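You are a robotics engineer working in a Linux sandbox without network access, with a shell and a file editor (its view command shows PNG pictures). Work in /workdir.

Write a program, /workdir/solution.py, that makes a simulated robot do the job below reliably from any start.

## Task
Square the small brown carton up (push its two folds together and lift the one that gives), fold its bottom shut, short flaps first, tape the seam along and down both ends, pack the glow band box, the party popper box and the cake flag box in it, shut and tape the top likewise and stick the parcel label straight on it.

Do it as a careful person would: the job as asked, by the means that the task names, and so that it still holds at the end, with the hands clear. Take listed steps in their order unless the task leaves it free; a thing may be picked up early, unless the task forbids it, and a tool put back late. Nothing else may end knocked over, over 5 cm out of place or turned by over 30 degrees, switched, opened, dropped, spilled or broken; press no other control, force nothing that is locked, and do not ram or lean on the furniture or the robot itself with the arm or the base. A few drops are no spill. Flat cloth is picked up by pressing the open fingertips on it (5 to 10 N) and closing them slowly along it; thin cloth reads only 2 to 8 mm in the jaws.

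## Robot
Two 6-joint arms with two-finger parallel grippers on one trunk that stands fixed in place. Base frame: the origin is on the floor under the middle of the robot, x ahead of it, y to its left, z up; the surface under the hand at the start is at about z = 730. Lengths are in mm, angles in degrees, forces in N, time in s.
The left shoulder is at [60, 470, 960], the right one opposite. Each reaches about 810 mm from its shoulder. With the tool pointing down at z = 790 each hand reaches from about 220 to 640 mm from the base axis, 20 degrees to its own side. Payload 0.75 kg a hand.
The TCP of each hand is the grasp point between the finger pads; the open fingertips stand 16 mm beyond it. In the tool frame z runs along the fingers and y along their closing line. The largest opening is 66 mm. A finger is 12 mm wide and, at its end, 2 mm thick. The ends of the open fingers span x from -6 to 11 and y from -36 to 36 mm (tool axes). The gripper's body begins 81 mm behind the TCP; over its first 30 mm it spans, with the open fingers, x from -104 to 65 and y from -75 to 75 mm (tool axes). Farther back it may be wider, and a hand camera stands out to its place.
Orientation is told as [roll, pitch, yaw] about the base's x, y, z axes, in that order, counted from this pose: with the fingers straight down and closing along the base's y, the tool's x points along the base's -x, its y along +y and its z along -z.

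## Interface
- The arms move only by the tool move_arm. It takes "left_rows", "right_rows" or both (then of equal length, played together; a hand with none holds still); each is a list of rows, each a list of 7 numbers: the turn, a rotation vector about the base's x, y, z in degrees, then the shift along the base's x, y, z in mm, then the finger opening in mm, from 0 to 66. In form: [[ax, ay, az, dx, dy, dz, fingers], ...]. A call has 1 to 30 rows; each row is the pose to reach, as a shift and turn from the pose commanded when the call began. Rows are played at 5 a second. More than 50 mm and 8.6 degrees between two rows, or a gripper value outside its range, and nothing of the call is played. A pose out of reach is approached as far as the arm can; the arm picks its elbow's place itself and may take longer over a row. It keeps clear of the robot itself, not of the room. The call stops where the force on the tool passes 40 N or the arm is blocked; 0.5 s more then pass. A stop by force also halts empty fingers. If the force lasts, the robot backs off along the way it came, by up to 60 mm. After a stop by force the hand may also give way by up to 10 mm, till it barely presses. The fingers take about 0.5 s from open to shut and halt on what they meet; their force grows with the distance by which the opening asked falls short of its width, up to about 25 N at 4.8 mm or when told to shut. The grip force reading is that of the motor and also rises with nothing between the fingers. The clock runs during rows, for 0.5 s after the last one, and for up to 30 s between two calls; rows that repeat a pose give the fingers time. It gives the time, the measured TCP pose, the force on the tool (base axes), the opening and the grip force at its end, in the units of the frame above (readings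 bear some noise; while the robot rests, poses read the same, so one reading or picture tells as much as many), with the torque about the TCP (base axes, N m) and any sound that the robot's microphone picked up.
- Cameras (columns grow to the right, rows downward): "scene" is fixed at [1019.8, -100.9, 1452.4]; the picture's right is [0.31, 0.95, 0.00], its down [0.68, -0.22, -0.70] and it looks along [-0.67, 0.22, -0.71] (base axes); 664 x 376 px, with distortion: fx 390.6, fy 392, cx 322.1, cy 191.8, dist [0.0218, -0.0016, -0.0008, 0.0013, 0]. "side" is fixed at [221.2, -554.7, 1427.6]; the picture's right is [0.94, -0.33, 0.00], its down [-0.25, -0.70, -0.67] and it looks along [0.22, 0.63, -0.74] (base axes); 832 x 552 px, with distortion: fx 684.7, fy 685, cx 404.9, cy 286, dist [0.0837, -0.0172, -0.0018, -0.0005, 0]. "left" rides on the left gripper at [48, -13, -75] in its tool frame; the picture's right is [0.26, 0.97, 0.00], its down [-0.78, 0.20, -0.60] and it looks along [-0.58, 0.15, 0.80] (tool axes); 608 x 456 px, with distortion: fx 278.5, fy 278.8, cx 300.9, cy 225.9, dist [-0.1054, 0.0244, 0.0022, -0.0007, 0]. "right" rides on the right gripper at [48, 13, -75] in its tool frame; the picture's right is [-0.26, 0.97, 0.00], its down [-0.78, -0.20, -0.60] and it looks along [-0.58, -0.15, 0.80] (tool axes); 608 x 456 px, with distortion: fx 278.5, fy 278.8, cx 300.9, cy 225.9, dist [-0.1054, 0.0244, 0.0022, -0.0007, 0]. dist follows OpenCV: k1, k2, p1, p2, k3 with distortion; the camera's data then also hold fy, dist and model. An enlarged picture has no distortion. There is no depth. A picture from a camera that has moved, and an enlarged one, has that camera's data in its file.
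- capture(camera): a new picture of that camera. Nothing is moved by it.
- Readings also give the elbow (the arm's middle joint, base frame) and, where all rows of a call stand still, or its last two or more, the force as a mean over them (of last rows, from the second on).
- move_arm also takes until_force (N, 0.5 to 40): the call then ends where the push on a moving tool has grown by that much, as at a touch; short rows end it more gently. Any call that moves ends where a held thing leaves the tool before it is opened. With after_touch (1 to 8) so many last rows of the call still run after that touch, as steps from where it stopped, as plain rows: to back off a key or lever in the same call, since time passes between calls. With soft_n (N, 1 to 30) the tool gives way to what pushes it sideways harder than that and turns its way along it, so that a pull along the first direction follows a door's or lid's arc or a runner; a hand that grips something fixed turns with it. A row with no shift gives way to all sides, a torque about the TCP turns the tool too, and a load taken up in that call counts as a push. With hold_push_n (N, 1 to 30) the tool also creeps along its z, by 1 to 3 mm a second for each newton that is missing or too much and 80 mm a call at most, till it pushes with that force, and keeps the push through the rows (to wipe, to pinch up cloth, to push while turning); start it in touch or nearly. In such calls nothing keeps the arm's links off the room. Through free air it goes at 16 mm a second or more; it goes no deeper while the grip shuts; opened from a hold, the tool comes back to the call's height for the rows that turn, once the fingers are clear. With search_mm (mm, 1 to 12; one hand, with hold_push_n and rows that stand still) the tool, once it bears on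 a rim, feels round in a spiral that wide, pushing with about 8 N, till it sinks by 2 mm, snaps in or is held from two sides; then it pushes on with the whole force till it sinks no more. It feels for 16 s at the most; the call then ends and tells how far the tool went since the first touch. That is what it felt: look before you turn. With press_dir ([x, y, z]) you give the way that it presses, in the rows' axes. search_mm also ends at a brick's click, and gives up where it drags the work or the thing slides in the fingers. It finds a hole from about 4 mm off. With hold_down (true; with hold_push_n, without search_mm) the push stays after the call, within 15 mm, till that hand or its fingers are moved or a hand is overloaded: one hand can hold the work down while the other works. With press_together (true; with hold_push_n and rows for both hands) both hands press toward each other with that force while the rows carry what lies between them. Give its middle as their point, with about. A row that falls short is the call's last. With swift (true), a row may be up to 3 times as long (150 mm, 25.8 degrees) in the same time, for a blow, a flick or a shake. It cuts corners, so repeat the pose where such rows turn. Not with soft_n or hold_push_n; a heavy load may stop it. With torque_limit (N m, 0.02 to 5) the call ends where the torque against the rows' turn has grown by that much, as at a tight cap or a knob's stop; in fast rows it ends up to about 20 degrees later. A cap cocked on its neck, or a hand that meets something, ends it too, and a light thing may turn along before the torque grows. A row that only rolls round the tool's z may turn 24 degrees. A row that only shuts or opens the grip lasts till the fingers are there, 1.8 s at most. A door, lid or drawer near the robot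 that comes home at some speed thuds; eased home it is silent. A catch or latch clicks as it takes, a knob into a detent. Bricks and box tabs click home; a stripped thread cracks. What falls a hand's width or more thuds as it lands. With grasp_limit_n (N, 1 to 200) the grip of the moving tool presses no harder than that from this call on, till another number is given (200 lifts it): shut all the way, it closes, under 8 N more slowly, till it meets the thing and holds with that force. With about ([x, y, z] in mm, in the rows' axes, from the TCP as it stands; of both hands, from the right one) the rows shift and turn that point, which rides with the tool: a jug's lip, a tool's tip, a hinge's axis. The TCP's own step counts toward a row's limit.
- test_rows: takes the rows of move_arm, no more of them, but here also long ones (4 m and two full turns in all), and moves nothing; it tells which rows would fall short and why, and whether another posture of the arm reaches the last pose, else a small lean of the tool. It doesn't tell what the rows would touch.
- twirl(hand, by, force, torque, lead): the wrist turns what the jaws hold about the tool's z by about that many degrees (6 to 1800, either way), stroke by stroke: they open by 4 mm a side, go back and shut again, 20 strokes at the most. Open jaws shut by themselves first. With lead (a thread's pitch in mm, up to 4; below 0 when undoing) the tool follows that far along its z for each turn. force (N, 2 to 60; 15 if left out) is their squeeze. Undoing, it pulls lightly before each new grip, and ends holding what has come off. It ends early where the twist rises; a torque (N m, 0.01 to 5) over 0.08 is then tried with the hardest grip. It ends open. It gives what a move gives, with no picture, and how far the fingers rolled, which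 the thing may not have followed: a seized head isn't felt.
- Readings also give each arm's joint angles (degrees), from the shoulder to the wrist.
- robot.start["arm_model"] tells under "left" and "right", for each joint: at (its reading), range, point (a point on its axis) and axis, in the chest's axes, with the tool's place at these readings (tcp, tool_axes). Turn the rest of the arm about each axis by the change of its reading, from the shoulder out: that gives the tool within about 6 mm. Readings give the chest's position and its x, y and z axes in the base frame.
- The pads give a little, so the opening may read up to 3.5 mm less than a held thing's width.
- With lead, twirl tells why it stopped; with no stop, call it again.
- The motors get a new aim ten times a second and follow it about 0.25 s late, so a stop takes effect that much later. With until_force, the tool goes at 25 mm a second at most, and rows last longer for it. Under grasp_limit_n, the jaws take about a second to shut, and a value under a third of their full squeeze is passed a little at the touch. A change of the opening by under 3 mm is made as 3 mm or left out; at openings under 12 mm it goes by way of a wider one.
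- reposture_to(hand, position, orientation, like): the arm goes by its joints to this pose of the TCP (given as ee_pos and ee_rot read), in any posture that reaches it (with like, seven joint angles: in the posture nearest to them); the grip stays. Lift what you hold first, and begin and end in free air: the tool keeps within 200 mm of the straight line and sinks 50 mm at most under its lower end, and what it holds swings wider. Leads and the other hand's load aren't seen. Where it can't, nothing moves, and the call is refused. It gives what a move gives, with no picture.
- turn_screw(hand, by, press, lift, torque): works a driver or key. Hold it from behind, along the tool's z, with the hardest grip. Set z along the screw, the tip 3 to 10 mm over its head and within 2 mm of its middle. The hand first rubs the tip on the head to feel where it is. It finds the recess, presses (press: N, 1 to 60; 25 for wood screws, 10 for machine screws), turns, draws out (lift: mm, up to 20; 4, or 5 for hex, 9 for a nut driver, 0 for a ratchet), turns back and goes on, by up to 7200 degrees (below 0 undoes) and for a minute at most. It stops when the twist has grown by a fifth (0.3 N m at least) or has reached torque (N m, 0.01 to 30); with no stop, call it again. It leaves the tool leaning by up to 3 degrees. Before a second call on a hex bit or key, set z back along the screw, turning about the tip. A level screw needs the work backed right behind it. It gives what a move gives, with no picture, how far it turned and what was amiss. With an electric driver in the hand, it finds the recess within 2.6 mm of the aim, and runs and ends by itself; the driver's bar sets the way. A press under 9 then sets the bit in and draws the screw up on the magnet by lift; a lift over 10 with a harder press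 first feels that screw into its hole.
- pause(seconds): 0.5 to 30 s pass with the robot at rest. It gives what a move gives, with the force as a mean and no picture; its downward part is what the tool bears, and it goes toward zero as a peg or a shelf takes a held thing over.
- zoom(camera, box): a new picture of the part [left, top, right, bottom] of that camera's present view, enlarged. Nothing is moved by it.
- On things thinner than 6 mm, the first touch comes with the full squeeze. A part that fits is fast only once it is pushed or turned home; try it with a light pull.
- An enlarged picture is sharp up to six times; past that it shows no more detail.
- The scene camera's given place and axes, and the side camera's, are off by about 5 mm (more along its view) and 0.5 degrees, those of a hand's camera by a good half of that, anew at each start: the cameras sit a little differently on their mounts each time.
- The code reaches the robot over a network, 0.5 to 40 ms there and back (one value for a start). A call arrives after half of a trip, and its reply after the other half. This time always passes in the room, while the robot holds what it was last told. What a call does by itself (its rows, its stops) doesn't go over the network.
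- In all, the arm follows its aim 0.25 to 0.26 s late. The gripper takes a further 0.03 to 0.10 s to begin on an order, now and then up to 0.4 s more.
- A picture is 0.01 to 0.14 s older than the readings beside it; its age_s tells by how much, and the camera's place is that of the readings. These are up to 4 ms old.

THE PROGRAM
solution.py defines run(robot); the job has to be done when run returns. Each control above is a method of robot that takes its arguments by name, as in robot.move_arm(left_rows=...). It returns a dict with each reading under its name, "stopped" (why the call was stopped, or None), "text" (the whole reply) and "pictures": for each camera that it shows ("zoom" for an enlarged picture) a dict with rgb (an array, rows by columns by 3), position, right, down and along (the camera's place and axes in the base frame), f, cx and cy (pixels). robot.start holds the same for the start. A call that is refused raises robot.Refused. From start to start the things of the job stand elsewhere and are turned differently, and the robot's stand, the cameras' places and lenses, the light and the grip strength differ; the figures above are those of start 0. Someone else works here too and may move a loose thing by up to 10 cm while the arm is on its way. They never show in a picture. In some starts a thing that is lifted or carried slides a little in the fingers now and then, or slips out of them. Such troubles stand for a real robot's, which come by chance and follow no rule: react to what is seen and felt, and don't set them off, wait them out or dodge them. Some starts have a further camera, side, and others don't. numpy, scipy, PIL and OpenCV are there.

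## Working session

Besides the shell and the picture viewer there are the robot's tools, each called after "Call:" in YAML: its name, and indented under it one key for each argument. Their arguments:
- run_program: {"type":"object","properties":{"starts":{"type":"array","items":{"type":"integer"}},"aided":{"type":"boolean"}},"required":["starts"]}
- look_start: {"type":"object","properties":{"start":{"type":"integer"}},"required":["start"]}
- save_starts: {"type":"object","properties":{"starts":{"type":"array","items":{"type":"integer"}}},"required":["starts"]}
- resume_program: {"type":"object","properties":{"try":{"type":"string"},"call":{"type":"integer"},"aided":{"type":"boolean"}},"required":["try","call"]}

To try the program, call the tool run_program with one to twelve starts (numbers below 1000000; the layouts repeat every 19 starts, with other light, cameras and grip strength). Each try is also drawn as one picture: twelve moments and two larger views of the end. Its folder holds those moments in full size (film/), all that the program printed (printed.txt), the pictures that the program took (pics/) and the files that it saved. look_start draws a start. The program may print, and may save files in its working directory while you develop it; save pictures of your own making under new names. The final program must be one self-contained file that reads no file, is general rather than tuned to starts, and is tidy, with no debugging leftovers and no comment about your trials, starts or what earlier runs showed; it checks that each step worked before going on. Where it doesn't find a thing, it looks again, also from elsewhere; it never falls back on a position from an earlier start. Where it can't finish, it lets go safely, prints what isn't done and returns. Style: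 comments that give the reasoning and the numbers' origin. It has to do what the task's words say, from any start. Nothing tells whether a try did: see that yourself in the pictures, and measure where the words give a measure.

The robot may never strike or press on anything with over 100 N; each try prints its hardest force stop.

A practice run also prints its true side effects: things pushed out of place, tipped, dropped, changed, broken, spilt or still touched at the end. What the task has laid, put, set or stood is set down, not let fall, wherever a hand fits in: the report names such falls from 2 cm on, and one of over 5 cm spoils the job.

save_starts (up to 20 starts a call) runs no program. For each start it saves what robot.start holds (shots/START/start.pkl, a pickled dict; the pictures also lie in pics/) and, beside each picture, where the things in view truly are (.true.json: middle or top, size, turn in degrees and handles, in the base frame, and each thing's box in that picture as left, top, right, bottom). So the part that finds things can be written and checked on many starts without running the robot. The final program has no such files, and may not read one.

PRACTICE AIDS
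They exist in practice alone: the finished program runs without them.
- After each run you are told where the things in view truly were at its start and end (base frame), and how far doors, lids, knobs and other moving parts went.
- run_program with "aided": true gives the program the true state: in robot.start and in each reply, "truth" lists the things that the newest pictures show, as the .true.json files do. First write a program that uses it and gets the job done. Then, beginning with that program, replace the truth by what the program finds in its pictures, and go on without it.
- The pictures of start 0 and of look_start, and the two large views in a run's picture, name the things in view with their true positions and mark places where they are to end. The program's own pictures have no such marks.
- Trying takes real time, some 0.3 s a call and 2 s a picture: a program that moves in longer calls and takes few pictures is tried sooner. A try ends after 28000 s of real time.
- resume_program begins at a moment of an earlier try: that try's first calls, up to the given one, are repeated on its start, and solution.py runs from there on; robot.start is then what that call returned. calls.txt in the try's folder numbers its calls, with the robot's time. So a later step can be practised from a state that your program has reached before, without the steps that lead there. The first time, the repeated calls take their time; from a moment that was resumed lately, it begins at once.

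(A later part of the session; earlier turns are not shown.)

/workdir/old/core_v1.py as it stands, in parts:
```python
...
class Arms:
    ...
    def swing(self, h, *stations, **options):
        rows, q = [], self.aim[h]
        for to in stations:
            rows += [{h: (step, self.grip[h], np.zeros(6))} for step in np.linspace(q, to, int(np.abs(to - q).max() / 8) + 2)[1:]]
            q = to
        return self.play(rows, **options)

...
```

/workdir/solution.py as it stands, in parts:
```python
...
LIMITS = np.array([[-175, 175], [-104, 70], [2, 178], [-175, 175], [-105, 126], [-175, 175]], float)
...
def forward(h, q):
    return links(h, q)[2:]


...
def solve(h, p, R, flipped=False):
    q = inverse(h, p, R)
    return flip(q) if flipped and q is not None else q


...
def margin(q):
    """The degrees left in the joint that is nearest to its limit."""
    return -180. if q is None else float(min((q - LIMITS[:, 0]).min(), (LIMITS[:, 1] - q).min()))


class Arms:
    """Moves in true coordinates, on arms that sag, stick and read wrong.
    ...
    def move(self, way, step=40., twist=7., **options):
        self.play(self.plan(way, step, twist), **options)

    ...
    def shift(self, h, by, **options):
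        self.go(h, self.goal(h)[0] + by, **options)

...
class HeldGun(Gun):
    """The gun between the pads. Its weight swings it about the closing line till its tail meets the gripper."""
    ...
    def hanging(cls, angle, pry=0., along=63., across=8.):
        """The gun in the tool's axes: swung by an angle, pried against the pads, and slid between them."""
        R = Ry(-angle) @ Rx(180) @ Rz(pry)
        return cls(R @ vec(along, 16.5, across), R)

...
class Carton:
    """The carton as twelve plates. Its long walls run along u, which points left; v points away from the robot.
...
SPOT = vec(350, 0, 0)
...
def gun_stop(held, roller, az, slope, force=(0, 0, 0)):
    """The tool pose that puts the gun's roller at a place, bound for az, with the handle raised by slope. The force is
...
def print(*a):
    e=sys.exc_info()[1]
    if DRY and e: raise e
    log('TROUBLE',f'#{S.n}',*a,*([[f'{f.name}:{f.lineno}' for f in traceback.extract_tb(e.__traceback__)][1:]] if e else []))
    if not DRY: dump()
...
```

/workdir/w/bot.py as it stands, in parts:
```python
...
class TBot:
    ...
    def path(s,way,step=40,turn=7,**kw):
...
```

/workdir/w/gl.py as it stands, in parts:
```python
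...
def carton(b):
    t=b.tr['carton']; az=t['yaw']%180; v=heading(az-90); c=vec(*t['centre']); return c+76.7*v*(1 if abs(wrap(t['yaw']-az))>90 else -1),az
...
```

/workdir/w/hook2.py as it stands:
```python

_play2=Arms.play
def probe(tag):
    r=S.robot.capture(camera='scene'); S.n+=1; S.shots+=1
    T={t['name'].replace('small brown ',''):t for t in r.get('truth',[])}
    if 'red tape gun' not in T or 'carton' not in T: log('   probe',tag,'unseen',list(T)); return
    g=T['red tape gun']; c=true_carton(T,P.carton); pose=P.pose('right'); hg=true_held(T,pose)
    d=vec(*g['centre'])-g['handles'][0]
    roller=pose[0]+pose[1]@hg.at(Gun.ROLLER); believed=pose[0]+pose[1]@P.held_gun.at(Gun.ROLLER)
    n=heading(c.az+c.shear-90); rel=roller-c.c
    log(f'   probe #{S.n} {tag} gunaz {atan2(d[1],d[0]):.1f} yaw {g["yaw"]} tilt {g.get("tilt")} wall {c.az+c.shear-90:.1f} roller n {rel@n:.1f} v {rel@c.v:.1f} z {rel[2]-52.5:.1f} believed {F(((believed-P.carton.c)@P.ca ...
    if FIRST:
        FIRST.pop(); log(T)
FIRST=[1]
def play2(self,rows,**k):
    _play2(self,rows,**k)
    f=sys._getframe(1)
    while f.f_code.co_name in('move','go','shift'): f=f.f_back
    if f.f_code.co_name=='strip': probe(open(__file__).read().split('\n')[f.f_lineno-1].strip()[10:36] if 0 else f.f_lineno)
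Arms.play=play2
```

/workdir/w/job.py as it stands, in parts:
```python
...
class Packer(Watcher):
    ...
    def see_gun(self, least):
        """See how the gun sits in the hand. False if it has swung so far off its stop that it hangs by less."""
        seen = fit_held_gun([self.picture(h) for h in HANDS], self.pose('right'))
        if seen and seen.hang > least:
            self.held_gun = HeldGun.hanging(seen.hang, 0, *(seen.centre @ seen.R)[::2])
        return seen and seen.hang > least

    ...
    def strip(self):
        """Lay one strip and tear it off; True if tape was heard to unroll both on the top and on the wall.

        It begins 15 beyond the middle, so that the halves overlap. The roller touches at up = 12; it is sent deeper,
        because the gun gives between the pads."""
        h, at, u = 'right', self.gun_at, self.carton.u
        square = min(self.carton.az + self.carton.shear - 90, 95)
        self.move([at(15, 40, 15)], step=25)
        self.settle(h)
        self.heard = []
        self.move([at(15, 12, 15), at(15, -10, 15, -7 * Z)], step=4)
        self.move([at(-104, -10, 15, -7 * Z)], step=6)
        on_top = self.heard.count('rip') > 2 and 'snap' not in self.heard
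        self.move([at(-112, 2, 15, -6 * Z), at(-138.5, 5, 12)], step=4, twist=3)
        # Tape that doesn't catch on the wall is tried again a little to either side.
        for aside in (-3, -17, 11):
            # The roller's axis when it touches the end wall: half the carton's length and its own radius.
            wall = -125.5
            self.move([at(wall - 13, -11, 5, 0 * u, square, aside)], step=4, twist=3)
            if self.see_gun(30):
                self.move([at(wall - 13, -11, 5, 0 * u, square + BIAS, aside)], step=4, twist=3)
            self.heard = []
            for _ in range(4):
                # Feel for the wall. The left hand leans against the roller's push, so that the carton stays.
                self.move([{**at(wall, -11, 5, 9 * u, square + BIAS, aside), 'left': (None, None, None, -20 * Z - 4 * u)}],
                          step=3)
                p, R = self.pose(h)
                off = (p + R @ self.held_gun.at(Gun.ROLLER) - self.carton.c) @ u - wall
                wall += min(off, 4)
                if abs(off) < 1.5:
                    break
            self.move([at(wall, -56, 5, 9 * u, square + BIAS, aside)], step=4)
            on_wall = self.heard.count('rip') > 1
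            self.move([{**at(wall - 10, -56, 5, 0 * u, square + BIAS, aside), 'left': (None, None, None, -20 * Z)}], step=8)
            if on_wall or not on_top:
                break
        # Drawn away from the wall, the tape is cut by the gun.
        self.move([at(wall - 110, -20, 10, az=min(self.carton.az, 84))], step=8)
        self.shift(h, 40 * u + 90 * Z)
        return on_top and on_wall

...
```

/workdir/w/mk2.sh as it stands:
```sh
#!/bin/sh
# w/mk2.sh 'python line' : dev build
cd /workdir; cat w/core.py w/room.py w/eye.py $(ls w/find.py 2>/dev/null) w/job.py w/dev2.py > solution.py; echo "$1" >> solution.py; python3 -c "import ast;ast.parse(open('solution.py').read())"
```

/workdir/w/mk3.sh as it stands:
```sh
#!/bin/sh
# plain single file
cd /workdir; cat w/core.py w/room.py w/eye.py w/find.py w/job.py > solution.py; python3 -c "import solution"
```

Call:
resume_program:
  try: "105_start1010"
  call: 240
  aided: true

```text
start 1010: the program ran to its end; ended at 558 s after 46 calls; force stops 0; side effects: ship carton back bottom is still touched; ship carton front bottom is still touched; ship gun is still touched; picture: runs/108_start1010/film.png
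truly, at the start (base frame, mm): small brown carton middle [395.0, 62.0, 732.0], turned -80.0 degrees; glow band box middle [325.0, -264.0, 757.0], turned 6.0 degrees; small brown carton inside top [351.0, 55.0, 808.0], turned -80.0 degrees; party popper box middle [394.0, 352.0, 760.0], turned -99.0 degrees; cake flag box middle [310.0, 365.0, 755.0], turned -99.0 degrees; parcel label middle [507.0, 335.0, 814.0], turned -99.0 degrees; label feeder middle [533.0, 331.0, 776.0], turned -99.0 degrees; order board middle [433.0, 346.0, 734.0], turned -99.0 degrees; small brown carton back bottom flap middle [332.0, -100.0, 741.0], turned to 0.0 degrees (shut 90.0, open 0.0); small brown carton front bottom flap middle [307.0, 48.0, 732.0], turned to 0.0 degrees (shut 90.0, open 0.0); small brown carton right bottom flap middle [342.0, -134.0, 734.0], turned to -0.0 degrees (shut 90.0, open 0.0); small brown carton left wall middle [389.0, 97.0, 738.0], turned to 2.0 degrees (shut 90.0, open 0.0); small brown carton left bottom flap middle [305.0, 83.0, 738.0], turned to 0.0 degrees (shut 90.0, open 0.0); small brown carton back wall middle [419.0, -86.0, 741.0], turned to 178.0 degrees (shut 90.0, open 0.0); small brown carton left top flap middle [473.0, 111.0, 738.0], turned to 0.0 degrees (shut 90.0, open 0.0); small brown carton right wall middle [425.0, -120.0, 734.0], turned to 2.0 degrees (shut 90.0, open 0.0)
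truly, at the end (base frame, mm): small brown carton middle [429.0, -13.0, 856.0], turned 84.0 degrees; glow band box middle [325.0, -264.0, 757.0], turned 6.0 degrees; small brown carton inside top [353.0, -5.0, 901.0], turned 84.0 degrees; party popper box middle [394.0, 352.0, 760.0], turned -99.0 degrees; cake flag box middle [310.0, 365.0, 755.0], turned -99.0 degrees; parcel label middle [507.0, 335.0, 814.0], turned -99.0 degrees; small brown carton right bottom flap middle [359.0, 71.0, 903.0], turned to 90.0 degrees (shut 90.0, open 0.0); small brown carton right wall middle [364.0, 109.0, 856.0], turned to 87.6 degrees (shut 90.0, open 0.0); small brown carton back bottom flap middle [315.0, 5.0, 907.0], turned to 90.3 degrees (shut 90.0, open 0.0); red tape gun middle [316.0, -365.0, 960.0], turned 83.0 degrees; small brown carton front bottom flap middle [391.0, -9.0, 907.0], turned to 90.3 degrees (shut 90.0, open 0.0); small brown carton back wall middle [277.0, 9.0, 856.0], turned to 92.4 degrees (shut 90.0, open 0.0); small brown carton left bottom flap middle [347.0, -76.0, 903.0], turned to 90.0 degrees (shut 90.0, open 0.0); small brown carton right top flap middle [364.0, 109.0, 772.0], turned to -0.0 degrees (shut 90.0, open 0.0); small brown carton back top flap middle [277.0, 8.0, 768.0], turned to 0.4 degrees (shut 90.0, open 0.0); small brown carton left wall middle [342.0, -114.0, 856.0], turned to 87.6 degrees (shut 90.0, open 0.0)
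truly, parts that move: small brown carton back bottom flap turns from 90 (shut) to 0 (open) degrees: 0 at the start, 0 to 90.3 on the way, 90.3 at the end; small brown carton front bottom flap turns from 90 (shut) to 0 (open) degrees: 0 at the start, 0 to 90.3 on the way, 90.3 at the end; small brown carton right bottom flap turns from 90 (shut) to 0 (open) degrees: -0 at the start, -0 to 90 on the way, 90 at the end; small brown carton left wall turns from 90 (shut) to 0 (open) degrees: 2 at the start, 2 to 87.7 on the way, 87.6 at the end; small brown carton left bottom flap turns from 90 (shut) to 0 (open) degrees: 0 at the start, 0 to 90 on the way, 90 at the end; small brown carton back wall turns from 90 (shut) to 0 (open) degrees: 178 at the start, 92.3 to 178 on the way, 92.4 at the end; small brown carton left top flap turns from 90 (shut) to 0 (open) degrees: 0 at the start, 0 to 0 on the way, -0 at the end; small brown carton right wall turns from 90 (shut) to 0 (open) degrees: 2 at the start, 2 to 87.7 on the way, 87.6 at the end
```

```bash
cd /workdir && cut -c1-200 runs/108_start1010/log.txt
```

```text
resumed /workdir/runs/107_start1010/keys.pkl 7 0.0
== 7 taping the rest of the bottom at call 240, 0s 91 MB
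#247 tape gun v3 [404.6,-387.2,768] yaw -7.3 r0.79 | true None 
#262 held_gun v6 [53.6,-16.1,41.3] hang 45.0 pry -0.4 r0.62 | true [53.7,-15.3,34.1] hang 46.3 pry -1.6 3s
   probe #264 2094 gunaz 85.7 yaw 85.0 tilt 88 wall 81.6 roller n 8.3 v 1.1 z 35.2 believed [13.1,0.8,37.4] [53.7,-15.3,33.8] hang 46.4 pry -1.1 heard ['rip', 'rip', 'snap']
   probe #268 2097 gunaz 85.2 yaw 85.0 tilt 90 wall 81.6 roller n 16.3 v 0.2 z 11.3 believed [12.2,-3.4,-11.5] [51,-22.1,30.4] hang 45.7 pry 6.7 heard ['rip']
   probe #270 2098 gunaz 85.1 yaw 85.0 tilt 89 wall 81.6 roller n -101.0 v 1.9 z 11.3 believed [-105.1,-1.3,-12.2] [49.9,-22.3,30.8] hang 45.7 pry 6.8 heard ['rip', 'rip', 'rip', 'rip', 'rip']
   probe #272 2100 gunaz 79.6 yaw 80.0 tilt 90 wall 81.6 roller n -146.6 v 21.8 z -1.6 believed [-139.6,-0.3,2.3] [55.4,-14.1,28.6] hang 40.4 pry -1.4 heard ['rip', 'rip', 'rip', 'rip', 'rip']
   probe #274 2105 gunaz 78.5 yaw 78.0 tilt 91 wall 81.6 roller n -145.6 v 15.3 z -15.1 believed [-138.8,-6.5,-11.9] [55.5,-15.5,28.4] hang 40.5 pry -1.2 heard ['rip', 'rip', 'rip', 'rip', 'rip']
#276 held_gun v13 [55.7,-16.5,30.4] hang 41.1 pry -0.0 r0.45 | true [55.6,-14.5,28.4] hang 40.5 pry -1.8 3s
   probe #278 2107 gunaz 81.5 yaw 81.0 tilt 90 wall 81.6 roller n -138.7 v 1.8 z -14.7 believed [-139,-1.5,-12.3] [55.6,-15.7,28.8] hang 40.4 pry -0.7 heard ['rip', 'rip', 'rip', 'rip', 'rip']
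   probe #280 2111 gunaz 81.5 yaw 81.0 tilt 90 wall 81.6 roller n -125.7 v 1.9 z -13.7 believed [-124.4,-1,-7.1] [55.8,-14.5,28.5] hang 40.3 pry -2.0 heard ['rip']
   probe #282 2118 gunaz 81.5 yaw 81.0 tilt 90 wall 81.6 roller n -126.3 v 0.5 z -61.5 believed [-123.4,-1.3,-51.7] [55,-13.5,29] hang 40.3 pry -3.0 heard ['rip', 'rip', 'rip']
   probe #284 2120 gunaz 81.5 yaw 82.0 tilt 91 wall 81.6 roller n -137.2 v -1.0 z -64.9 believed [-134.3,-3.7,-55.7] [55.2,-13.9,28.7] hang 40.1 pry -2.9 heard ['rip', 'rip', 'rip']
   probe #286 2124 gunaz 82.7 yaw 83.0 tilt 90 wall 81.6 roller n -237.8 v 4.7 z -28.9 believed [-234.7,0.7,-19.7] [55.3,-13.1,28.8] hang 40.0 pry -2.8 heard ['rip', 'rip', 'rip', 'snap']
FAILED #286 Trouble('the right arm does not reach [ 299. -385. 1047.]') ['<lambda>:2639', 'tape_half:2053', 'strip:2125', 'shift:376', 'go:373', 'move:370', 'plan:319']
```

```bash
cd /workdir && w/mk3.sh 2>/dev/null; cat > w/t51.py <<'EOF'
import sys; sys.path.insert(0,'/workdir')
from solution import *
print('SPOT',SPOT)
for lower in (0.,90.):
  for az in (76,80,84,88,92):
    for hang in (50,42,36,30):
        c=Carton(SPOT,az,lower=lower); g=HeldGun.hanging(hang,0,62,13)
        def at(along,up,slope,a=az,aside=0):
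            return solve('right',*gun_stop(g,c.c+along*c.u+aside*c.v+(52.5+up)*Z,a+180,slope)['right'][:2])
        w=-125.5
        qs=[at(-138.5,5,12),at(w-13,-11,5,az,-17),at(w,-11,5,az,-17),at(w,-56,5,az,-17),at(w,-56,5,az,11),at(w-110,-20,10,min(az,84))]
        p,R=forward('right',qs[-1]); qs.append(solve('right',p+40*c.u+90*Z,R))
        print(int(lower),az,hang,' '.join(f"{margin(q):5.1f}/{np.argmin(np.minimum(q-LIMITS[:,0],LIMITS[:,1]-q)) if q is not None else '-'}" for q in qs),np.round(qs[2]) if qs[2] is not None else None)
EOF
python3 w/t51.py
```

```text
SPOT [350.   0.   0.]
0 76 50  24.0/4  26.1/4  27.0/4  31.5/4  29.2/4  18.6/4   9.5/4 [ -4.  16. 138.  61.  99. 116.]
0 76 42  19.8/4  22.7/4  23.5/4  28.1/4  25.6/4  15.6/4   6.0/4 [ -1.  19. 133.  57. 103. 117.]
0 76 36  16.5/4  20.0/4  20.7/4  25.4/4  22.7/4  13.4/4   3.4/4 [  2.  21. 130.  54. 105. 118.]
0 76 30  13.3/4  17.3/4  17.9/4  22.6/4  19.7/4  11.2/4   0.8/4 [  4.  23. 126.  51. 108. 118.]
0 80 50  20.8/4  22.7/4  23.7/4  28.0/4  25.7/4  15.3/4   7.2/4 [ -3.  19. 131.  59. 102. 118.]
0 80 42  16.2/4  19.0/4  19.8/4  24.3/4  21.7/4  11.9/4   3.3/4 [ -0.  22. 126.  54. 106. 119.]
0 80 36  12.8/4  16.2/4  16.9/4  21.4/4  18.6/4   9.5/4   0.4/4 [  2.  24. 122.  52. 109. 120.]
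0 80 30   9.4/4  13.3/4  13.9/4  18.5/4  15.5/4   7.1/4  -2.4/4 [  4.  26. 119.  49. 112. 120.]
0 84 50  17.4/4  19.2/4  20.1/4  24.2/4  21.9/4  11.7/4   4.5/4 [ -3.  23. 123.  56. 106. 121.]
0 84 42  12.6/4  15.1/4  16.0/4  20.2/4  17.6/4   8.0/4   0.2/4 [  0.  26. 118.  52. 110. 121.]
0 84 36   8.9/4  12.1/4  12.9/4  17.2/4  14.3/4   5.3/4  -2.9/4 [  3.  28. 115.  49. 113. 122.]
0 84 30   5.3/4   9.1/4   9.8/4  14.1/4  11.0/4   2.7/4  -6.0/4 [  5.  30. 111.  47. 116. 122.]
0 88 50  13.8/4  15.4/4  16.4/4  20.3/4  17.9/4  10.6/4   4.1/4 [ -2.  27. 116.  54. 110. 123.]
0 88 42   8.7/4  11.1/4  12.0/4  16.0/4  13.3/4   6.7/4  -0.4/4 [  1.  30. 111.  51. 114. 123.]
0 88 36   4.9/4   7.9/4   8.7/4  12.8/4   9.8/4   3.8/4  -3.7/4 [  3.  32. 107.  48. 117. 123.]
0 88 30   1.1/4   4.7/4   5.4/4   9.6/4   6.3/4   1.0/4  -6.9/4 [  6.  33. 104.  45. 121. 123.]
0 92 50   9.9/4  11.4/4  12.4/4  16.2/4  13.7/4   9.6/4   3.8/4 [ -1.  31. 107.  53. 114. 125.]
0 92 42   4.5/4   6.8/4   7.8/4  11.6/4   8.7/4   5.4/4  -0.9/4 [  2.  34. 102.  49. 118. 126.]
0 92 36   0.5/4   3.4/4   4.3/4   8.2/4   5.0/4   2.3/4  -4.4/4 [  4.  36.  99.  47. 122. 125.]
0 92 30  -3.5/4   0.1/4   0.8/4   4.8/4   1.3/4  -0.6/4  -7.8/4 [  6.  38.  95.  44. 125. 125.]
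90 76 50  32.0/4  33.8/4  34.0/4  27.9/1  27.2/1  29.5/4  19.6/4 [ -4.  32. 136.  60.  92. 103.]
90 76 42  27.9/4  30.5/4  30.8/4  27.0/1  25.9/1  26.4/4  16.2/4 [ -1.  34. 131.  55.  95. 106.]
90 76 36  24.7/4  27.9/4  28.1/4  26.1/1  24.8/1  24.0/4  13.6/4 [  2.  35. 128.  52.  98. 108.]
90 76 30  21.5/4  25.3/4  25.4/4  25.1/1  23.6/1  21.6/4  11.1/4 [  4.  36. 124.  49. 101. 109.]
90 80 50  28.5/4  30.0/4  30.5/4  26.9/1  25.7/1  25.1/4  16.5/4 [ -3.  34. 129.  57.  95. 107.]
90 80 42  24.1/4  26.5/4  26.9/4  25.6/1  24.1/1  21.6/4  12.8/4 [ -0.  36. 124.  52.  99. 110.]
90 80 36  20.7/4  23.7/4  24.0/4  24.5/1  22.8/1  19.1/4  10.0/4 [  2.  37. 121.  49. 102. 111.]
90 80 30  17.3/4  20.9/4  21.2/4  23.3/1  21.4/4  16.6/4   7.2/4 [  4.  39. 117.  46. 105. 112.]
90 84 50  24.7/4  26.1/4  26.7/4  25.3/1  23.6/1  20.5/4  13.1/4 [ -3.  36. 122.  54.  99. 111.]
90 84 42  20.0/4  22.2/4  22.8/4  23.7/1  21.7/1  16.8/4   9.0/4 [  0.  38. 117.  50. 103. 113.]
90 84 36  16.5/4  19.3/4  19.7/4  22.4/1  19.8/4  14.0/4   6.0/4 [  3.  40. 113.  47. 106. 113.]
90 84 30  12.9/4  16.3/4  16.7/4  20.2/4  16.6/4  11.4/4   3.0/4 [  5.  41. 110.  44. 109. 114.]
90 88 50  20.7/4  21.9/4  22.6/4  23.2/1  21.1/1  18.9/4  12.3/4 [ -2.  39. 114.  52. 103. 114.]
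90 88 42  15.8/4  17.8/4  18.4/4  21.4/1  18.4/4  15.0/4   8.0/4 [  1.  41. 109.  48. 108. 115.]
90 88 36  12.0/4  14.6/4  15.2/4  18.5/4  15.0/4  12.1/4   4.9/4 [  3.  43. 105.  45. 111. 116.]
90 88 30   8.3/4  11.5/4  12.0/4  15.3/4  11.5/4   9.3/4   1.8/4 [  6.  44. 102.  42. 114. 116.]
90 92 50  16.5/4  17.5/4  18.4/4  20.6/1  18.0/1  17.4/4  11.6/4 [ -1.  42. 106.  50. 108. 117.]
90 92 42  11.2/4  13.1/4  13.8/4  16.9/4  13.5/4  13.2/4   7.1/4 [  2.  44. 101.  46. 112. 118.]
90 92 36   7.3/4   9.8/4  10.4/4  13.5/4   9.8/4  10.2/4   3.8/4 [  4.  46.  97.  43. 116. 118.]
90 92 30   3.4/4   6.5/4   7.1/4  10.2/4   6.2/4   7.3/4   0.5/4 [  6.  48.  93.  40. 119. 118.]
```

```bash
cd /workdir && python3 - <<'EOF'
s=open('w/job.py').read()
s=s.replace("square + BIAS","square")
old=s[s.index("        # Tape that doesn't catch on the wall is tried again"):s.index("            self.heard = []\n            for _ in range(4):")]
new='''        # Tape that doesn't catch on the wall is tried again a little to either side.
        for aside in (-3, -17, 11):
            # Rolling off the edge can swing the gun between the pads, and a roller that meets the wall askew lays no
            # tape, so it is aimed anew. Down to a hang of 35 the wrist can make up for the swing.
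            self.see_gun(35)
            # The roller's axis when it touches the end wall: half the carton's length and its own radius.
            wall = -125.5
            self.move([at(wall - 13, -11, 5, 0 * u, square, aside)], step=4, twist=3)
'''
s=s.replace(old,new)
old=s[s.index("        # Drawn away from the wall, the tape is cut by the gun."):s.index("        self.shift(h, 40 * u + 90 * Z)")]
new='''        # Drawn away from the wall, the tape is cut by the gun. Its heading keeps the wrist 5 degrees from its limit.
        self.move([at(wall - 110, -20, 10, az=min(self.carton.az, self.held_gun.hang + 34))], step=8)
'''
s=s.replace(old,new)
open('w/job.py','w').write(s)
s=open('w/hook2.py').read()
s=s[:s.index("def play2")]+'''_src=open(sys._getframe().f_code.co_filename).read().split('\\n') if os.path.exists(sys._getframe().f_code.co_filename) else None
def play2(self,rows,**k):
    _play2(self,rows,**k)
    f=sys._getframe(1)
    while f.f_code.co_name in('move','go','shift'): f=f.f_back
    if f.f_code.co_name=='strip' and f.f_lineno==PROBE: probe(f.f_lineno)
Arms.play=play2
'''
open('w/hook2.py','w').write(s)
EOF
w/mk3.sh; n=$(grep -n "self.move(\[at(wall, -56" solution.py | cut -d: -f1); w/mk2.sh "$(cat w/hook2.py)
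FIRST=[]; PROBE=$n"; sed -n "${n}p" solution.py; grep -n "def best_of" -A14 w/find.py
```

```text
            self.move([at(wall, -56, 5, 9 * u, square, aside)], step=4)
236:def best_of(name, views, options, least=.36):
237-    """The first option that fits well, else the best one, or None if none fits."""
238-    best = None
239-    for thing in options:
240-        value = rating(name, views, thing)
241-        if value > least:
242-            best, least = thing, value
243-        if value > .47:
244-            break
245-    return best
246-
247-
248-def showing(views, place, count=6):
249-    """The nearest pictures that show a place, and not from too low."""
250-    good = [view for view in views if sample(view.free, view.project(place)[None])[0] and unit(view.p - place)[2] > .45]
```

Call:
run_program:
  starts: [1010,23,26,30,32,40]
  aided: true

```text
start 1010: the program ran to its end; ended at 1282 s after 663 calls; force stops 0; side effects: none; picture: runs/109_start1010/film.png
truly, at the start (base frame, mm): small brown carton middle [395.0, 62.0, 732.0], turned -80.0 degrees; glow band box middle [325.0, -264.0, 757.0], turned 6.0 degrees; small brown carton inside top [351.0, 55.0, 808.0], turned -80.0 degrees; party popper box middle [394.0, 352.0, 760.0], turned -99.0 degrees; cake flag box middle [310.0, 365.0, 755.0], turned -99.0 degrees; parcel label middle [507.0, 335.0, 814.0], turned -99.0 degrees; label feeder middle [533.0, 331.0, 776.0], turned -99.0 degrees; order board middle [433.0, 346.0, 734.0], turned -99.0 degrees; small brown carton back bottom flap middle [332.0, -100.0, 741.0], turned to 0.0 degrees (shut 90.0, open 0.0); small brown carton front bottom flap middle [307.0, 48.0, 732.0], turned to 0.0 degrees (shut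 90.0, open 0.0); small brown carton right bottom flap middle [342.0, -134.0, 734.0], turned to -0.0 degrees (shut 90.0, open 0.0); small brown carton left wall middle [389.0, 97.0, 738.0], turned to 2.0 degrees (shut 90.0, open 0.0); small brown carton left bottom flap middle [305.0, 83.0, 738.0], turned to 0.0 degrees (shut 90.0, open 0.0); small brown carton back wall middle [419.0, -86.0, 741.0], turned to 178.0 degrees (shut 90.0, open 0.0); small brown carton left top flap middle [473.0, 111.0, 738.0], turned to 0.0 degrees (shut 90.0, open 0.0); small brown carton right wall middle [425.0, -120.0, 734.0], turned to 2.0 degrees (shut 90.0, open 0.0)
truly, at the end (base frame, mm): small brown carton middle [430.0, -6.0, 782.0], turned -97.0 degrees; glow band box middle [307.0, 6.0, 755.0], turned -91.0 degrees; small brown carton inside top [354.0, 4.0, 738.0], turned -97.0 degrees; party popper box middle [372.0, -55.0, 758.0], turned 84.0 degrees; cake flag box middle [383.0, 59.0, 753.0], turned 82.0 degrees; parcel label middle [389.0, -5.0, 835.0], turned 175.0 degrees; small brown carton left top flap middle [365.0, 73.0, 829.0], turned to 90.0 degrees (shut 90.0, open 0.0); small brown carton right top flap middle [343.0, -72.0, 829.0], turned to 90.0 degrees (shut 90.0, open 0.0); small brown carton back top flap middle [315.0, 2.0, 833.0], turned to 90.2 degrees (shut 90.0, open 0.0); small brown carton front top flap middle [393.0, -1.0, 833.0], turned to 90.3 degrees (shut 90.0, open 0.0); small brown carton left wall middle [368.0, 111.0, 782.0], turned to 87.5 degrees (shut 90.0, open 0.0); small brown carton right wall middle [340.0, -111.0, 782.0], turned to 87.5 degrees (shut 90.0, open 0.0); small brown carton back wall middle [277.0, 7.0, 782.0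], turned to 92.5 degrees (shut 90.0, open 0.0); small brown carton left bottom flap middle [365.0, 73.0, 735.0], turned to 89.7 degrees (shut 90.0, open 0.0); small brown carton right bottom flap middle [343.0, -73.0, 735.0], turned to 89.7 degrees (shut 90.0, open 0.0); small brown carton back bottom flap middle [315.0, 2.0, 732.0], turned to 90.0 degrees (shut 90.0, open 0.0)
truly, parts that move: small brown carton back bottom flap turns from 90 (shut) to 0 (open) degrees: 0 at the start, 0 to 90.3 on the way, 90 at the end; small brown carton front bottom flap turns from 90 (shut) to 0 (open) degrees: 0 at the start, 0 to 90.3 on the way, 90 at the end; small brown carton right bottom flap turns from 90 (shut) to 0 (open) degrees: -0 at the start, -0 to 115.4 on the way, 89.7 at the end; small brown carton left wall turns from 90 (shut) to 0 (open) degrees: 2 at the start, 2 to 135 on the way, 87.5 at the end; small brown carton left bottom flap turns from 90 (shut) to 0 (open) degrees: 0 at the start, 0 to 129.7 on the way, 89.7 at the end; small brown carton back wall turns from 90 (shut) to 0 (open) degrees: 178 at the start, 45 to 178 on the way, 92.5 at the end; small brown carton left top flap turns from 90 (shut) to 0 (open) degrees: 0 at the start, -0.4 to 120.7 on the way, 90 at the end; small brown carton right wall turns from 90 (shut) to 0 (open) degrees: 2 at the start, 2 to 135 on the way, 87.5 at the end

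start 23: the program ran to its end; ended at 1268 s after 674 calls; force stops 0; side effects: none; picture: runs/109_start23/film.png
truly, at the start (base frame, mm): small brown carton middle [342.0, 74.0, 732.0], turned -99.0 degrees; glow band box middle [302.0, -245.0, 757.0], turned -2.0 degrees; small brown carton inside top [298.0, 81.0, 808.0], turned -99.0 degrees; party popper box middle [323.0, 374.0, 760.0], turned -105.0 degrees; cake flag box middle [241.0, 397.0, 755.0], turned -105.0 degrees; parcel label middle [434.0, 344.0, 814.0], turned -105.0 degrees; small brown carton back wall middle [317.0, -74.0, 741.0], turned to 178.0 degrees (shut 90.0, open 0.0); small brown carton back bottom flap middle [230.0, -60.0, 741.0], turned to 0.0 degrees (shut 90.0, open 0.0); small brown carton front bottom flap middle [254.0, 88.0, 732.0], turned to 0.0 degrees (shut 90.0, open 0.0); small brown carton left wall middle [348.0, 108.0, 738.0], turned to 2.0 degrees (shut 90.0, open 0.0); small brown carton left bottom flap middle [264.0, 122.0, 738.0], turned to 0.0 degrees (shut 90.0, open 0.0); small brown carton back top flap middle [405.0, -89.0, 741.0], turned to 0.0 degrees (shut 90.0, open 0.0); small brown carton front top flap middle [430.0, 59.0, 732.0], turned to 0.0 degrees (shut 90.0, open 0.0); small brown carton left top flap middle [431.0, 95.0, 738.0], turned to 0.0 degrees (shut 90.0, open 0.0); small brown carton right top flap middle [395.0, -123.0, 734.0], turned to -0.0 degrees (shut 90.0, open 0.0); label feeder middle [459.0, 337.0, 776.0], turned -105.0 degrees
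truly, at the end (base frame, mm): small brown carton middle [432.0, -1.0, 782.0], turned -97.0 degrees; glow band box middle [309.0, 9.0, 755.0], turned -96.0 degrees; small brown carton inside top [355.0, 8.0, 738.0], turned -97.0 degrees; party popper box middle [374.0, -51.0, 758.0], turned 84.0 degrees; cake flag box middle [379.0, 62.0, 753.0], turned 87.0 degrees; parcel label middle [388.0, -1.0, 835.0], turned 174.0 degrees; small brown carton right top flap middle [344.0, -68.0, 829.0], turned to 90.0 degrees (shut 90.0, open 0.0); small brown carton left top flap middle [365.0, 78.0, 829.0], turned to 90.0 degrees (shut 90.0, open 0.0); small brown carton back top flap middle [316.0, 7.0, 833.0], turned to 90.3 degrees (shut 90.0, open 0.0); small brown carton front top flap middle [394.0, 3.0, 833.0], turned to 90.3 degrees (shut 90.0, open 0.0); small brown carton right wall middle [341.0, -106.0, 782.0], turned to 87.5 degrees (shut 90.0, open 0.0); small brown carton left wall middle [368.0, 116.0, 782.0], turned to 87.5 degrees (shut 90.0, open 0.0); small brown carton back wall middle [278.0, 11.0, 782.0], turned to 92.5 degrees (shut 90.0, open 0.0); small brown carton left bottom flap middle [365.0, 78.0, 735.0], turned to 89.7 degrees (shut 90.0, open 0.0); small brown carton back bottom flap middle [316.0, 7.0, 732.0], turned to 90.0 degrees (shut 90.0, open 0.0); red tape gun middle [361.0, -368.0, 768.0], turned -4.0 degrees
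truly, parts that move: small brown carton back wall turns from 90 (shut) to 0 (open) degrees: 178 at the start, 45 to 178 on the way, 92.5 at the end; small brown carton back bottom flap turns from 90 (shut) to 0 (open) degrees: 0 at the start, -0.4 to 90.3 on the way, 90 at the end; small brown carton front bottom flap turns from 90 (shut) to 0 (open) degrees: 0 at the start, -0.1 to 90.3 on the way, 90 at the end; small brown carton left wall turns from 90 (shut) to 0 (open) degrees: 2 at the start, 2 to 135 on the way, 87.5 at the end; small brown carton left bottom flap turns from 90 (shut) to 0 (open) degrees: 0 at the start, 0 to 128.4 on the way, 89.7 at the end; small brown carton back top flap turns from 90 (shut) to 0 (open) degrees: 0 at the start, -22.3 to 90.3 on the way, 90.3 at the end; small brown carton front top flap turns from 90 (shut) to 0 (open) degrees: 0 at the start, -22.7 to 90.3 on the way, 90.3 at the end; small brown carton left top flap turns from 90 (shut) to 0 (open) degrees: 0 at the start, -0.4 to 125.9 on the way, 90 at the end

start 26: the program ran to its end; ended at 405 s after 202 calls; force stops 5, the hardest at 50 N; side effects: ship carton back bottom is still touched; ship carton front bottom is still touched; ship gun is still touched; picture: runs/109_start26/film.png
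truly, at the start (base frame, mm): small brown carton middle [380.0, 105.0, 732.0], turned -90.0 degrees; glow band box middle [350.0, -225.0, 757.0], turned 0.0 degrees; small brown carton inside top [335.0, 105.0, 808.0], turned -90.0 degrees; party popper box middle [360.0, 335.0, 760.0], turned -90.0 degrees; cake flag box middle [275.0, 335.0, 755.0], turned -90.0 degrees; parcel label middle [475.0, 335.0, 814.0], turned -90.0 degrees; order board middle [400.0, 335.0, 734.0], turned -90.0 degrees; label feeder middle [501.0, 335.0, 776.0], turned -90.0 degrees; small brown carton back bottom flap middle [291.0, -45.0, 741.0], turned to 0.0 degrees (shut 90.0, open 0.0); small brown carton back wall middle [380.0, -45.0, 741.0], turned to 178.0 degrees (shut 90.0, open 0.0); small brown carton right bottom flap middle [295.0, -80.0, 734.0], turned to -0.0 degrees (shut 90.0, open 0.0); small brown carton left wall middle [380.0, 140.0, 738.0], turned to 2.0 degrees (shut 90.0, open 0.0); small brown carton left bottom flap middle [295.0, 140.0, 738.0], turned to 0.0 degrees (shut 90.0, open 0.0); small brown carton front bottom flap middle [291.0, 105.0, 732.0], turned to 0.0 degrees (shut 90.0, open 0.0); yellow birthday t-shirt middle [350.0, 619.0, 758.0], its own corners (two of the hem, then the upper outer ends) [[287.0, 637.0, 732.0], [316.0, 550.0, 732.0], [346.0, 523.0, 731.0], [306.0, 701.0, 731.0]], the middle of its top edge [450.0, 598.0, 732.0], 20% lying open; small brown carton left top flap middle [465.0, 140.0, 738.0], turned to 0.0 degrees (shut 90.0, open 0.0)
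truly, at the end (base frame, mm): small brown carton middle [282.0, 9.0, 856.0], turned -96.0 degrees; glow band box middle [350.0, -225.0, 757.0], turned 0.0 degrees; small brown carton inside top [358.0, 1.0, 901.0], turned -96.0 degrees; party popper box middle [360.0, 335.0, 760.0], turned -90.0 degrees; cake flag box middle [275.0, 335.0, 755.0], turned -90.0 degrees; parcel label middle [475.0, 335.0, 814.0], turned -90.0 degrees; small brown carton left bottom flap middle [365.0, 71.0, 904.0], turned to 89.4 degrees (shut 90.0, open 0.0); small brown carton left wall middle [371.0, 109.0, 856.0], turned to 87.8 degrees (shut 90.0, open 0.0); small brown carton front bottom flap middle [319.0, 5.0, 914.0], turned to 79.3 degrees (shut 90.0, open 0.0); small brown carton back bottom flap middle [397.0, -10.0, 917.0], turned to 75.4 degrees (shut 90.0, open 0.0); red tape gun middle [457.0, -353.0, 888.0], turned -68.0 degrees; small brown carton back wall middle [434.0, -14.0, 856.0], turned to 92.2 degrees (shut 90.0, open 0.0); small brown carton right bottom flap middle [351.0, -76.0, 904.0], turned to 89.3 degrees (shut 90.0, open 0.0); small brown carton left top flap middle [371.0, 109.0, 772.0], turned to -0.0 degrees (shut 90.0, open 0.0); small brown carton back top flap middle [433.0, -14.0, 768.0], turned to 1.8 degrees (shut 90.0, open 0.0); small brown carton front top flap middle [282.0, 9.0, 768.0], turned to 0.5 degrees (shut 90.0, open 0.0)
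truly, parts that move: small brown carton back bottom flap turns from 90 (shut) to 0 (open) degrees: 0 at the start, 0 to 90.3 on the way, 75.4 at the end; small brown carton back wall turns from 90 (shut) to 0 (open) degrees: 178 at the start, 45 to 178 on the way, 92.2 at the end; small brown carton right bottom flap turns from 90 (shut) to 0 (open) degrees: -0 at the start, -0 to 121.8 on the way, 89.3 at the end; small brown carton left wall turns from 90 (shut) to 0 (open) degrees: 2 at the start, 2 to 135 on the way, 87.8 at the end; small brown carton left bottom flap turns from 90 (shut) to 0 (open) degrees: 0 at the start, 0 to 129 on the way, 89.4 at the end; small brown carton front bottom flap turns from 90 (shut) to 0 (open) degrees: 0 at the start, 0 to 90.3 on the way, 79.3 at the end; small brown carton left top flap turns from 90 (shut) to 0 (open) degrees: 0 at the start, 0 to 0 on the way, -0 at the end; small brown carton front top flap turns from 90 (shut) to 0 (open) degrees: 0 at the start, -9 to 1.6 on the way, 0.5 at the end

start 30: the program ran to its end; ended at 1346 s after 723 calls; force stops 0; side effects: none; picture: runs/109_start30/film.png
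truly, at the start (base frame, mm): small brown carton middle [395.0, 79.0, 732.0], turned -78.0 degrees; glow band box middle [411.0, -374.0, 757.0], turned 0.0 degrees; small brown carton inside top [351.0, 70.0, 808.0], turned -78.0 degrees; party popper box middle [422.0, 317.0, 760.0], turned -86.0 degrees; cake flag box middle [338.0, 311.0, 755.0], turned -86.0 degrees; parcel label middle [537.0, 325.0, 814.0], turned -86.0 degrees; small brown carton back bottom flap middle [338.0, -86.0, 741.0], turned to 0.0 degrees (shut 90.0, open 0.0); small brown carton back wall middle [425.0, -68.0, 741.0], turned to 178.0 degrees (shut 90.0, open 0.0); small brown carton left wall middle [388.0, 113.0, 738.0], turned to 2.0 degrees (shut 90.0, open 0.0); small brown carton front bottom flap middle [308.0, 61.0, 732.0], turned to 0.0 degrees (shut 90.0, open 0.0); small brown carton left bottom flap middle [304.0, 96.0, 738.0], turned to 0.0 degrees (shut 90.0, open 0.0); order board middle [462.0, 320.0, 734.0], turned -86.0 degrees; small brown carton back top flap middle [512.0, -50.0, 741.0], turned to 0.0 degrees (shut 90.0, open 0.0); small brown carton left top flap middle [471.0, 131.0, 738.0], turned to 0.0 degrees (shut 90.0, open 0.0); label feeder middle [563.0, 326.0, 776.0], turned -86.0 degrees; small brown carton front top flap middle [482.0, 97.0, 732.0], turned to 0.0 degrees (shut 90.0, open 0.0)
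truly, at the end (base frame, mm): small brown carton middle [429.0, 10.0, 782.0], turned -95.0 degrees; glow band box middle [301.0, 16.0, 755.0], turned -98.0 degrees; small brown carton inside top [352.0, 17.0, 738.0], turned -95.0 degrees; party popper box middle [371.0, -40.0, 758.0], turned 87.0 degrees; cake flag box middle [378.0, 74.0, 753.0], turned 85.0 degrees; parcel label middle [385.0, 8.0, 835.0], turned 176.0 degrees; small brown carton left top flap middle [360.0, 88.0, 829.0], turned to 90.0 degrees (shut 90.0, open 0.0); small brown carton right top flap middle [344.0, -59.0, 829.0], turned to 90.0 degrees (shut 90.0, open 0.0); small brown carton back top flap middle [313.0, 15.0, 833.0], turned to 90.3 degrees (shut 90.0, open 0.0); small brown carton front top flap middle [391.0, 14.0, 833.0], turned to 90.3 degrees (shut 90.0, open 0.0); small brown carton left wall middle [361.0, 126.0, 782.0], turned to 87.9 degrees (shut 90.0, open 0.0); small brown carton right wall middle [342.0, -97.0, 782.0], turned to 87.9 degrees (shut 90.0, open 0.0); small brown carton back wall middle [275.0, 18.0, 782.0], turned to 92.1 degrees (shut 90.0, open 0.0); small brown carton left bottom flap middle [360.0, 88.0, 735.0], turned to 89.7 degrees (shut 90.0, open 0.0); small brown carton back bottom flap middle [313.0, 15.0, 732.0], turned to 90.0 degrees (shut 90.0, open 0.0); small brown carton front bottom flap middle [391.0, 14.0, 732.0], turned to 90.0 degrees (shut 90.0, open 0.0)
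truly, parts that move: small brown carton back bottom flap turns from 90 (shut) to 0 (open) degrees: 0 at the start, 0 to 90.3 on the way, 90 at the end; small brown carton back wall turns from 90 (shut) to 0 (open) degrees: 178 at the start, 45 to 178 on the way, 92.1 at the end; small brown carton left wall turns from 90 (shut) to 0 (open) degrees: 2 at the start, 2 to 135 on the way, 87.9 at the end; small brown carton front bottom flap turns from 90 (shut) to 0 (open) degrees: 0 at the start, 0 to 90.3 on the way, 90 at the end; small brown carton left bottom flap turns from 90 (shut) to 0 (open) degrees: 0 at the start, 0 to 131.1 on the way, 89.7 at the end; small brown carton back top flap turns from 90 (shut) to 0 (open) degrees: 0 at the start, -24.5 to 90.3 on the way, 90.3 at the end; small brown carton left top flap turns from 90 (shut) to 0 (open) degrees: 0 at the start, 0 to 124.7 on the way, 90 at the end; small brown carton front top flap turns from 90 (shut) to 0 (open) degrees: 0 at the start, -23.1 to 90.3 on the way, 90.3 at the end

start 32: the program ran to its end; ended at 1294 s after 668 calls; force stops 0; side effects: none; picture: runs/109_start32/film.png
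truly, at the start (base frame, mm): small brown carton middle [369.0, 97.0, 732.0], turned -74.0 degrees; glow band box middle [378.0, -231.0, 757.0], turned -1.0 degrees; small brown carton inside top [326.0, 85.0, 808.0], turned -74.0 degrees; party popper box middle [416.0, 338.0, 760.0], turned -82.0 degrees; cake flag box middle [331.0, 326.0, 755.0], turned -82.0 degrees; parcel label middle [529.0, 354.0, 814.0], turned -82.0 degrees; small brown carton back bottom flap middle [324.0, -72.0, 741.0], turned to 0.0 degrees (shut 90.0, open 0.0); small brown carton front bottom flap middle [284.0, 73.0, 732.0], turned to 0.0 degrees (shut 90.0, open 0.0); small brown carton left bottom flap middle [278.0, 108.0, 738.0], turned to 0.0 degrees (shut 90.0, open 0.0); small brown carton right bottom flap middle [338.0, -104.0, 734.0], turned to -0.0 degrees (shut 90.0, open 0.0); small brown carton back wall middle [410.0, -47.0, 741.0], turned to 178.0 degrees (shut 90.0, open 0.0); small brown carton left wall middle [359.0, 131.0, 738.0], turned to 2.0 degrees (shut 90.0, open 0.0); small brown carton right wall middle [419.0, -81.0, 734.0], turned to 2.0 degrees (shut 90.0, open 0.0); small brown carton back top flap middle [495.0, -23.0, 741.0], turned to 0.0 degrees (shut 90.0, open 0.0); small brown carton front top flap middle [455.0, 121.0, 732.0], turned to 0.0 degrees (shut 90.0, open 0.0); small brown carton left top flap middle [441.0, 154.0, 738.0], turned to 0.0 degrees (shut 90.0, open 0.0)
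truly, at the end (base frame, mm): small brown carton middle [430.0, -5.0, 782.0], turned -97.0 degrees; glow band box middle [307.0, 8.0, 755.0], turned -99.0 degrees; small brown carton inside top [354.0, 4.0, 738.0], turned -97.0 degrees; party popper box middle [372.0, -52.0, 758.0], turned 84.0 degrees; cake flag box middle [382.0, 61.0, 753.0], turned 82.0 degrees; parcel label middle [385.0, -4.0, 835.0], turned 174.0 degrees; small brown carton right top flap middle [344.0, -71.0, 829.0], turned to 90.0 degrees (shut 90.0, open 0.0); small brown carton left top flap middle [364.0, 75.0, 829.0], turned to 90.0 degrees (shut 90.0, open 0.0); small brown carton back top flap middle [315.0, 4.0, 833.0], turned to 90.3 degrees (shut 90.0, open 0.0); small brown carton front top flap middle [392.0, 0.0, 833.0], turned to 90.3 degrees (shut 90.0, open 0.0); small brown carton right wall middle [340.0, -109.0, 782.0], turned to 87.9 degrees (shut 90.0, open 0.0); small brown carton left wall middle [367.0, 113.0, 782.0], turned to 87.9 degrees (shut 90.0, open 0.0); small brown carton back wall middle [277.0, 8.0, 782.0], turned to 92.1 degrees (shut 90.0, open 0.0); small brown carton right bottom flap middle [344.0, -71.0, 735.0], turned to 89.7 degrees (shut 90.0, open 0.0); small brown carton left bottom flap middle [364.0, 75.0, 735.0], turned to 89.7 degrees (shut 90.0, open 0.0); small brown carton back bottom flap middle [315.0, 4.0, 732.0], turned to 90.0 degrees (shut 90.0, open 0.0)
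truly, parts that move: small brown carton back bottom flap turns from 90 (shut) to 0 (open) degrees: 0 at the start, 0 to 90.3 on the way, 90 at the end; small brown carton front bottom flap turns from 90 (shut) to 0 (open) degrees: 0 at the start, 0 to 90.3 on the way, 90 at the end; small brown carton left bottom flap turns from 90 (shut) to 0 (open) degrees: 0 at the start, -0.1 to 130.3 on the way, 89.7 at the end; small brown carton right bottom flap turns from 90 (shut) to 0 (open) degrees: -0 at the start, -0 to 126.5 on the way, 89.7 at the end; small brown carton back wall turns from 90 (shut) to 0 (open) degrees: 178 at the start, 45.5 to 178 on the way, 92.1 at the end; small brown carton left wall turns from 90 (shut) to 0 (open) degrees: 2 at the start, 2 to 134.5 on the way, 87.9 at the end; small brown carton right wall turns from 90 (shut) to 0 (open) degrees: 2 at the start, 2 to 134.5 on the way, 87.9 at the end; small brown carton back top flap turns from 90 (shut) to 0 (open) degrees: 0 at the start, -23.8 to 90.3 on the way, 90.3 at the end

start 40: the program ran to its end; ended at 1203 s after 644 calls; force stops 0; side effects: none; picture: runs/109_start40/film.png
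truly, at the start (base frame, mm): small brown carton middle [414.0, 100.0, 732.0], turned -99.0 degrees; glow band box middle [548.0, -313.0, 757.0], turned -98.0 degrees; small brown carton inside top [370.0, 107.0, 808.0], turned -99.0 degrees; party popper box middle [390.0, 376.0, 760.0], turned -92.0 degrees; cake flag box middle [305.0, 378.0, 755.0], turned -92.0 degrees; parcel label middle [505.0, 373.0, 814.0], turned -92.0 degrees; small brown carton back bottom flap middle [304.0, -34.0, 741.0], turned to 0.0 degrees (shut 90.0, open 0.0); label feeder middle [531.0, 372.0, 776.0], turned -92.0 degrees; small brown carton right bottom flap middle [302.0, -69.0, 734.0], turned to -0.0 degrees (shut 90.0, open 0.0); small brown carton back wall middle [391.0, -48.0, 741.0], turned to 178.0 degrees (shut 90.0, open 0.0); order board middle [430.0, 375.0, 734.0], turned -92.0 degrees; small brown carton front bottom flap middle [327.0, 114.0, 732.0], turned to 0.0 degrees (shut 90.0, open 0.0); small brown carton left bottom flap middle [336.0, 148.0, 738.0], turned to 0.0 degrees (shut 90.0, open 0.0); small brown carton back top flap middle [479.0, -61.0, 741.0], turned to 0.0 degrees (shut 90.0, open 0.0); small brown carton left wall middle [420.0, 135.0, 738.0], turned to 2.0 degrees (shut 90.0, open 0.0); yellow birthday t-shirt middle [400.0, 619.0, 758.0], its own corners (two of the hem, then the upper outer ends) [[337.0, 637.0, 732.0], [366.0, 550.0, 732.0], [396.0, 523.0, 731.0], [356.0, 701.0, 731.0]], the middle of its top edge [500.0, 598.0, 732.0], 20% lying open
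truly, at the end (base frame, mm): small brown carton middle [429.0, 2.0, 782.0], turned -96.0 degrees; glow band box middle [305.0, 10.0, 755.0], turned 84.0 degrees; small brown carton inside top [353.0, 10.0, 738.0], turned -96.0 degrees; party popper box middle [373.0, -47.0, 758.0], turned 85.0 degrees; cake flag box middle [380.0, 67.0, 753.0], turned 86.0 degrees; parcel label middle [383.0, 3.0, 835.0], turned 175.0 degrees; small brown carton right top flap middle [343.0, -66.0, 829.0], turned to 90.0 degrees (shut 90.0, open 0.0); small brown carton left top flap middle [362.0, 80.0, 829.0], turned to 90.0 degrees (shut 90.0, open 0.0); small brown carton back top flap middle [314.0, 8.0, 833.0], turned to 90.3 degrees (shut 90.0, open 0.0); small brown carton front top flap middle [391.0, 6.0, 833.0], turned to 90.3 degrees (shut 90.0, open 0.0); small brown carton right wall middle [341.0, -104.0, 782.0], turned to 87.5 degrees (shut 90.0, open 0.0); small brown carton left wall middle [364.0, 118.0, 782.0], turned to 87.5 degrees (shut 90.0, open 0.0); small brown carton back wall middle [276.0, 12.0, 782.0], turned to 92.5 degrees (shut 90.0, open 0.0); small brown carton right bottom flap middle [343.0, -66.0, 735.0], turned to 89.7 degrees (shut 90.0, open 0.0); small brown carton left bottom flap middle [362.0, 80.0, 735.0], turned to 89.7 degrees (shut 90.0, open 0.0); small brown carton back bottom flap middle [314.0, 8.0, 732.0], turned to 90.0 degrees (shut 90.0, open 0.0)
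truly, parts that move: small brown carton back bottom flap turns from 90 (shut) to 0 (open) degrees: 0 at the start, 0 to 90.3 on the way, 90 at the end; small brown carton right bottom flap turns from 90 (shut) to 0 (open) degrees: -0 at the start, -0 to 122.5 on the way, 89.7 at the end; small brown carton back wall turns from 90 (shut) to 0 (open) degrees: 178 at the start, 45 to 178 on the way, 92.5 at the end; small brown carton front bottom flap turns from 90 (shut) to 0 (open) degrees: 0 at the start, 0 to 90.3 on the way, 90 at the end; small brown carton left bottom flap turns from 90 (shut) to 0 (open) degrees: 0 at the start, 0 to 124.9 on the way, 89.7 at the end; small brown carton back top flap turns from 90 (shut) to 0 (open) degrees: 0 at the start, -22.3 to 90.3 on the way, 90.3 at the end; small brown carton left wall turns from 90 (shut) to 0 (open) degrees: 2 at the start, 2 to 135 on the way, 87.5 at the end; small brown carton right top flap turns from 90 (shut) to 0 (open) degrees: -0 at the start, -0.5 to 118.7 on the way, 90 at the end
```

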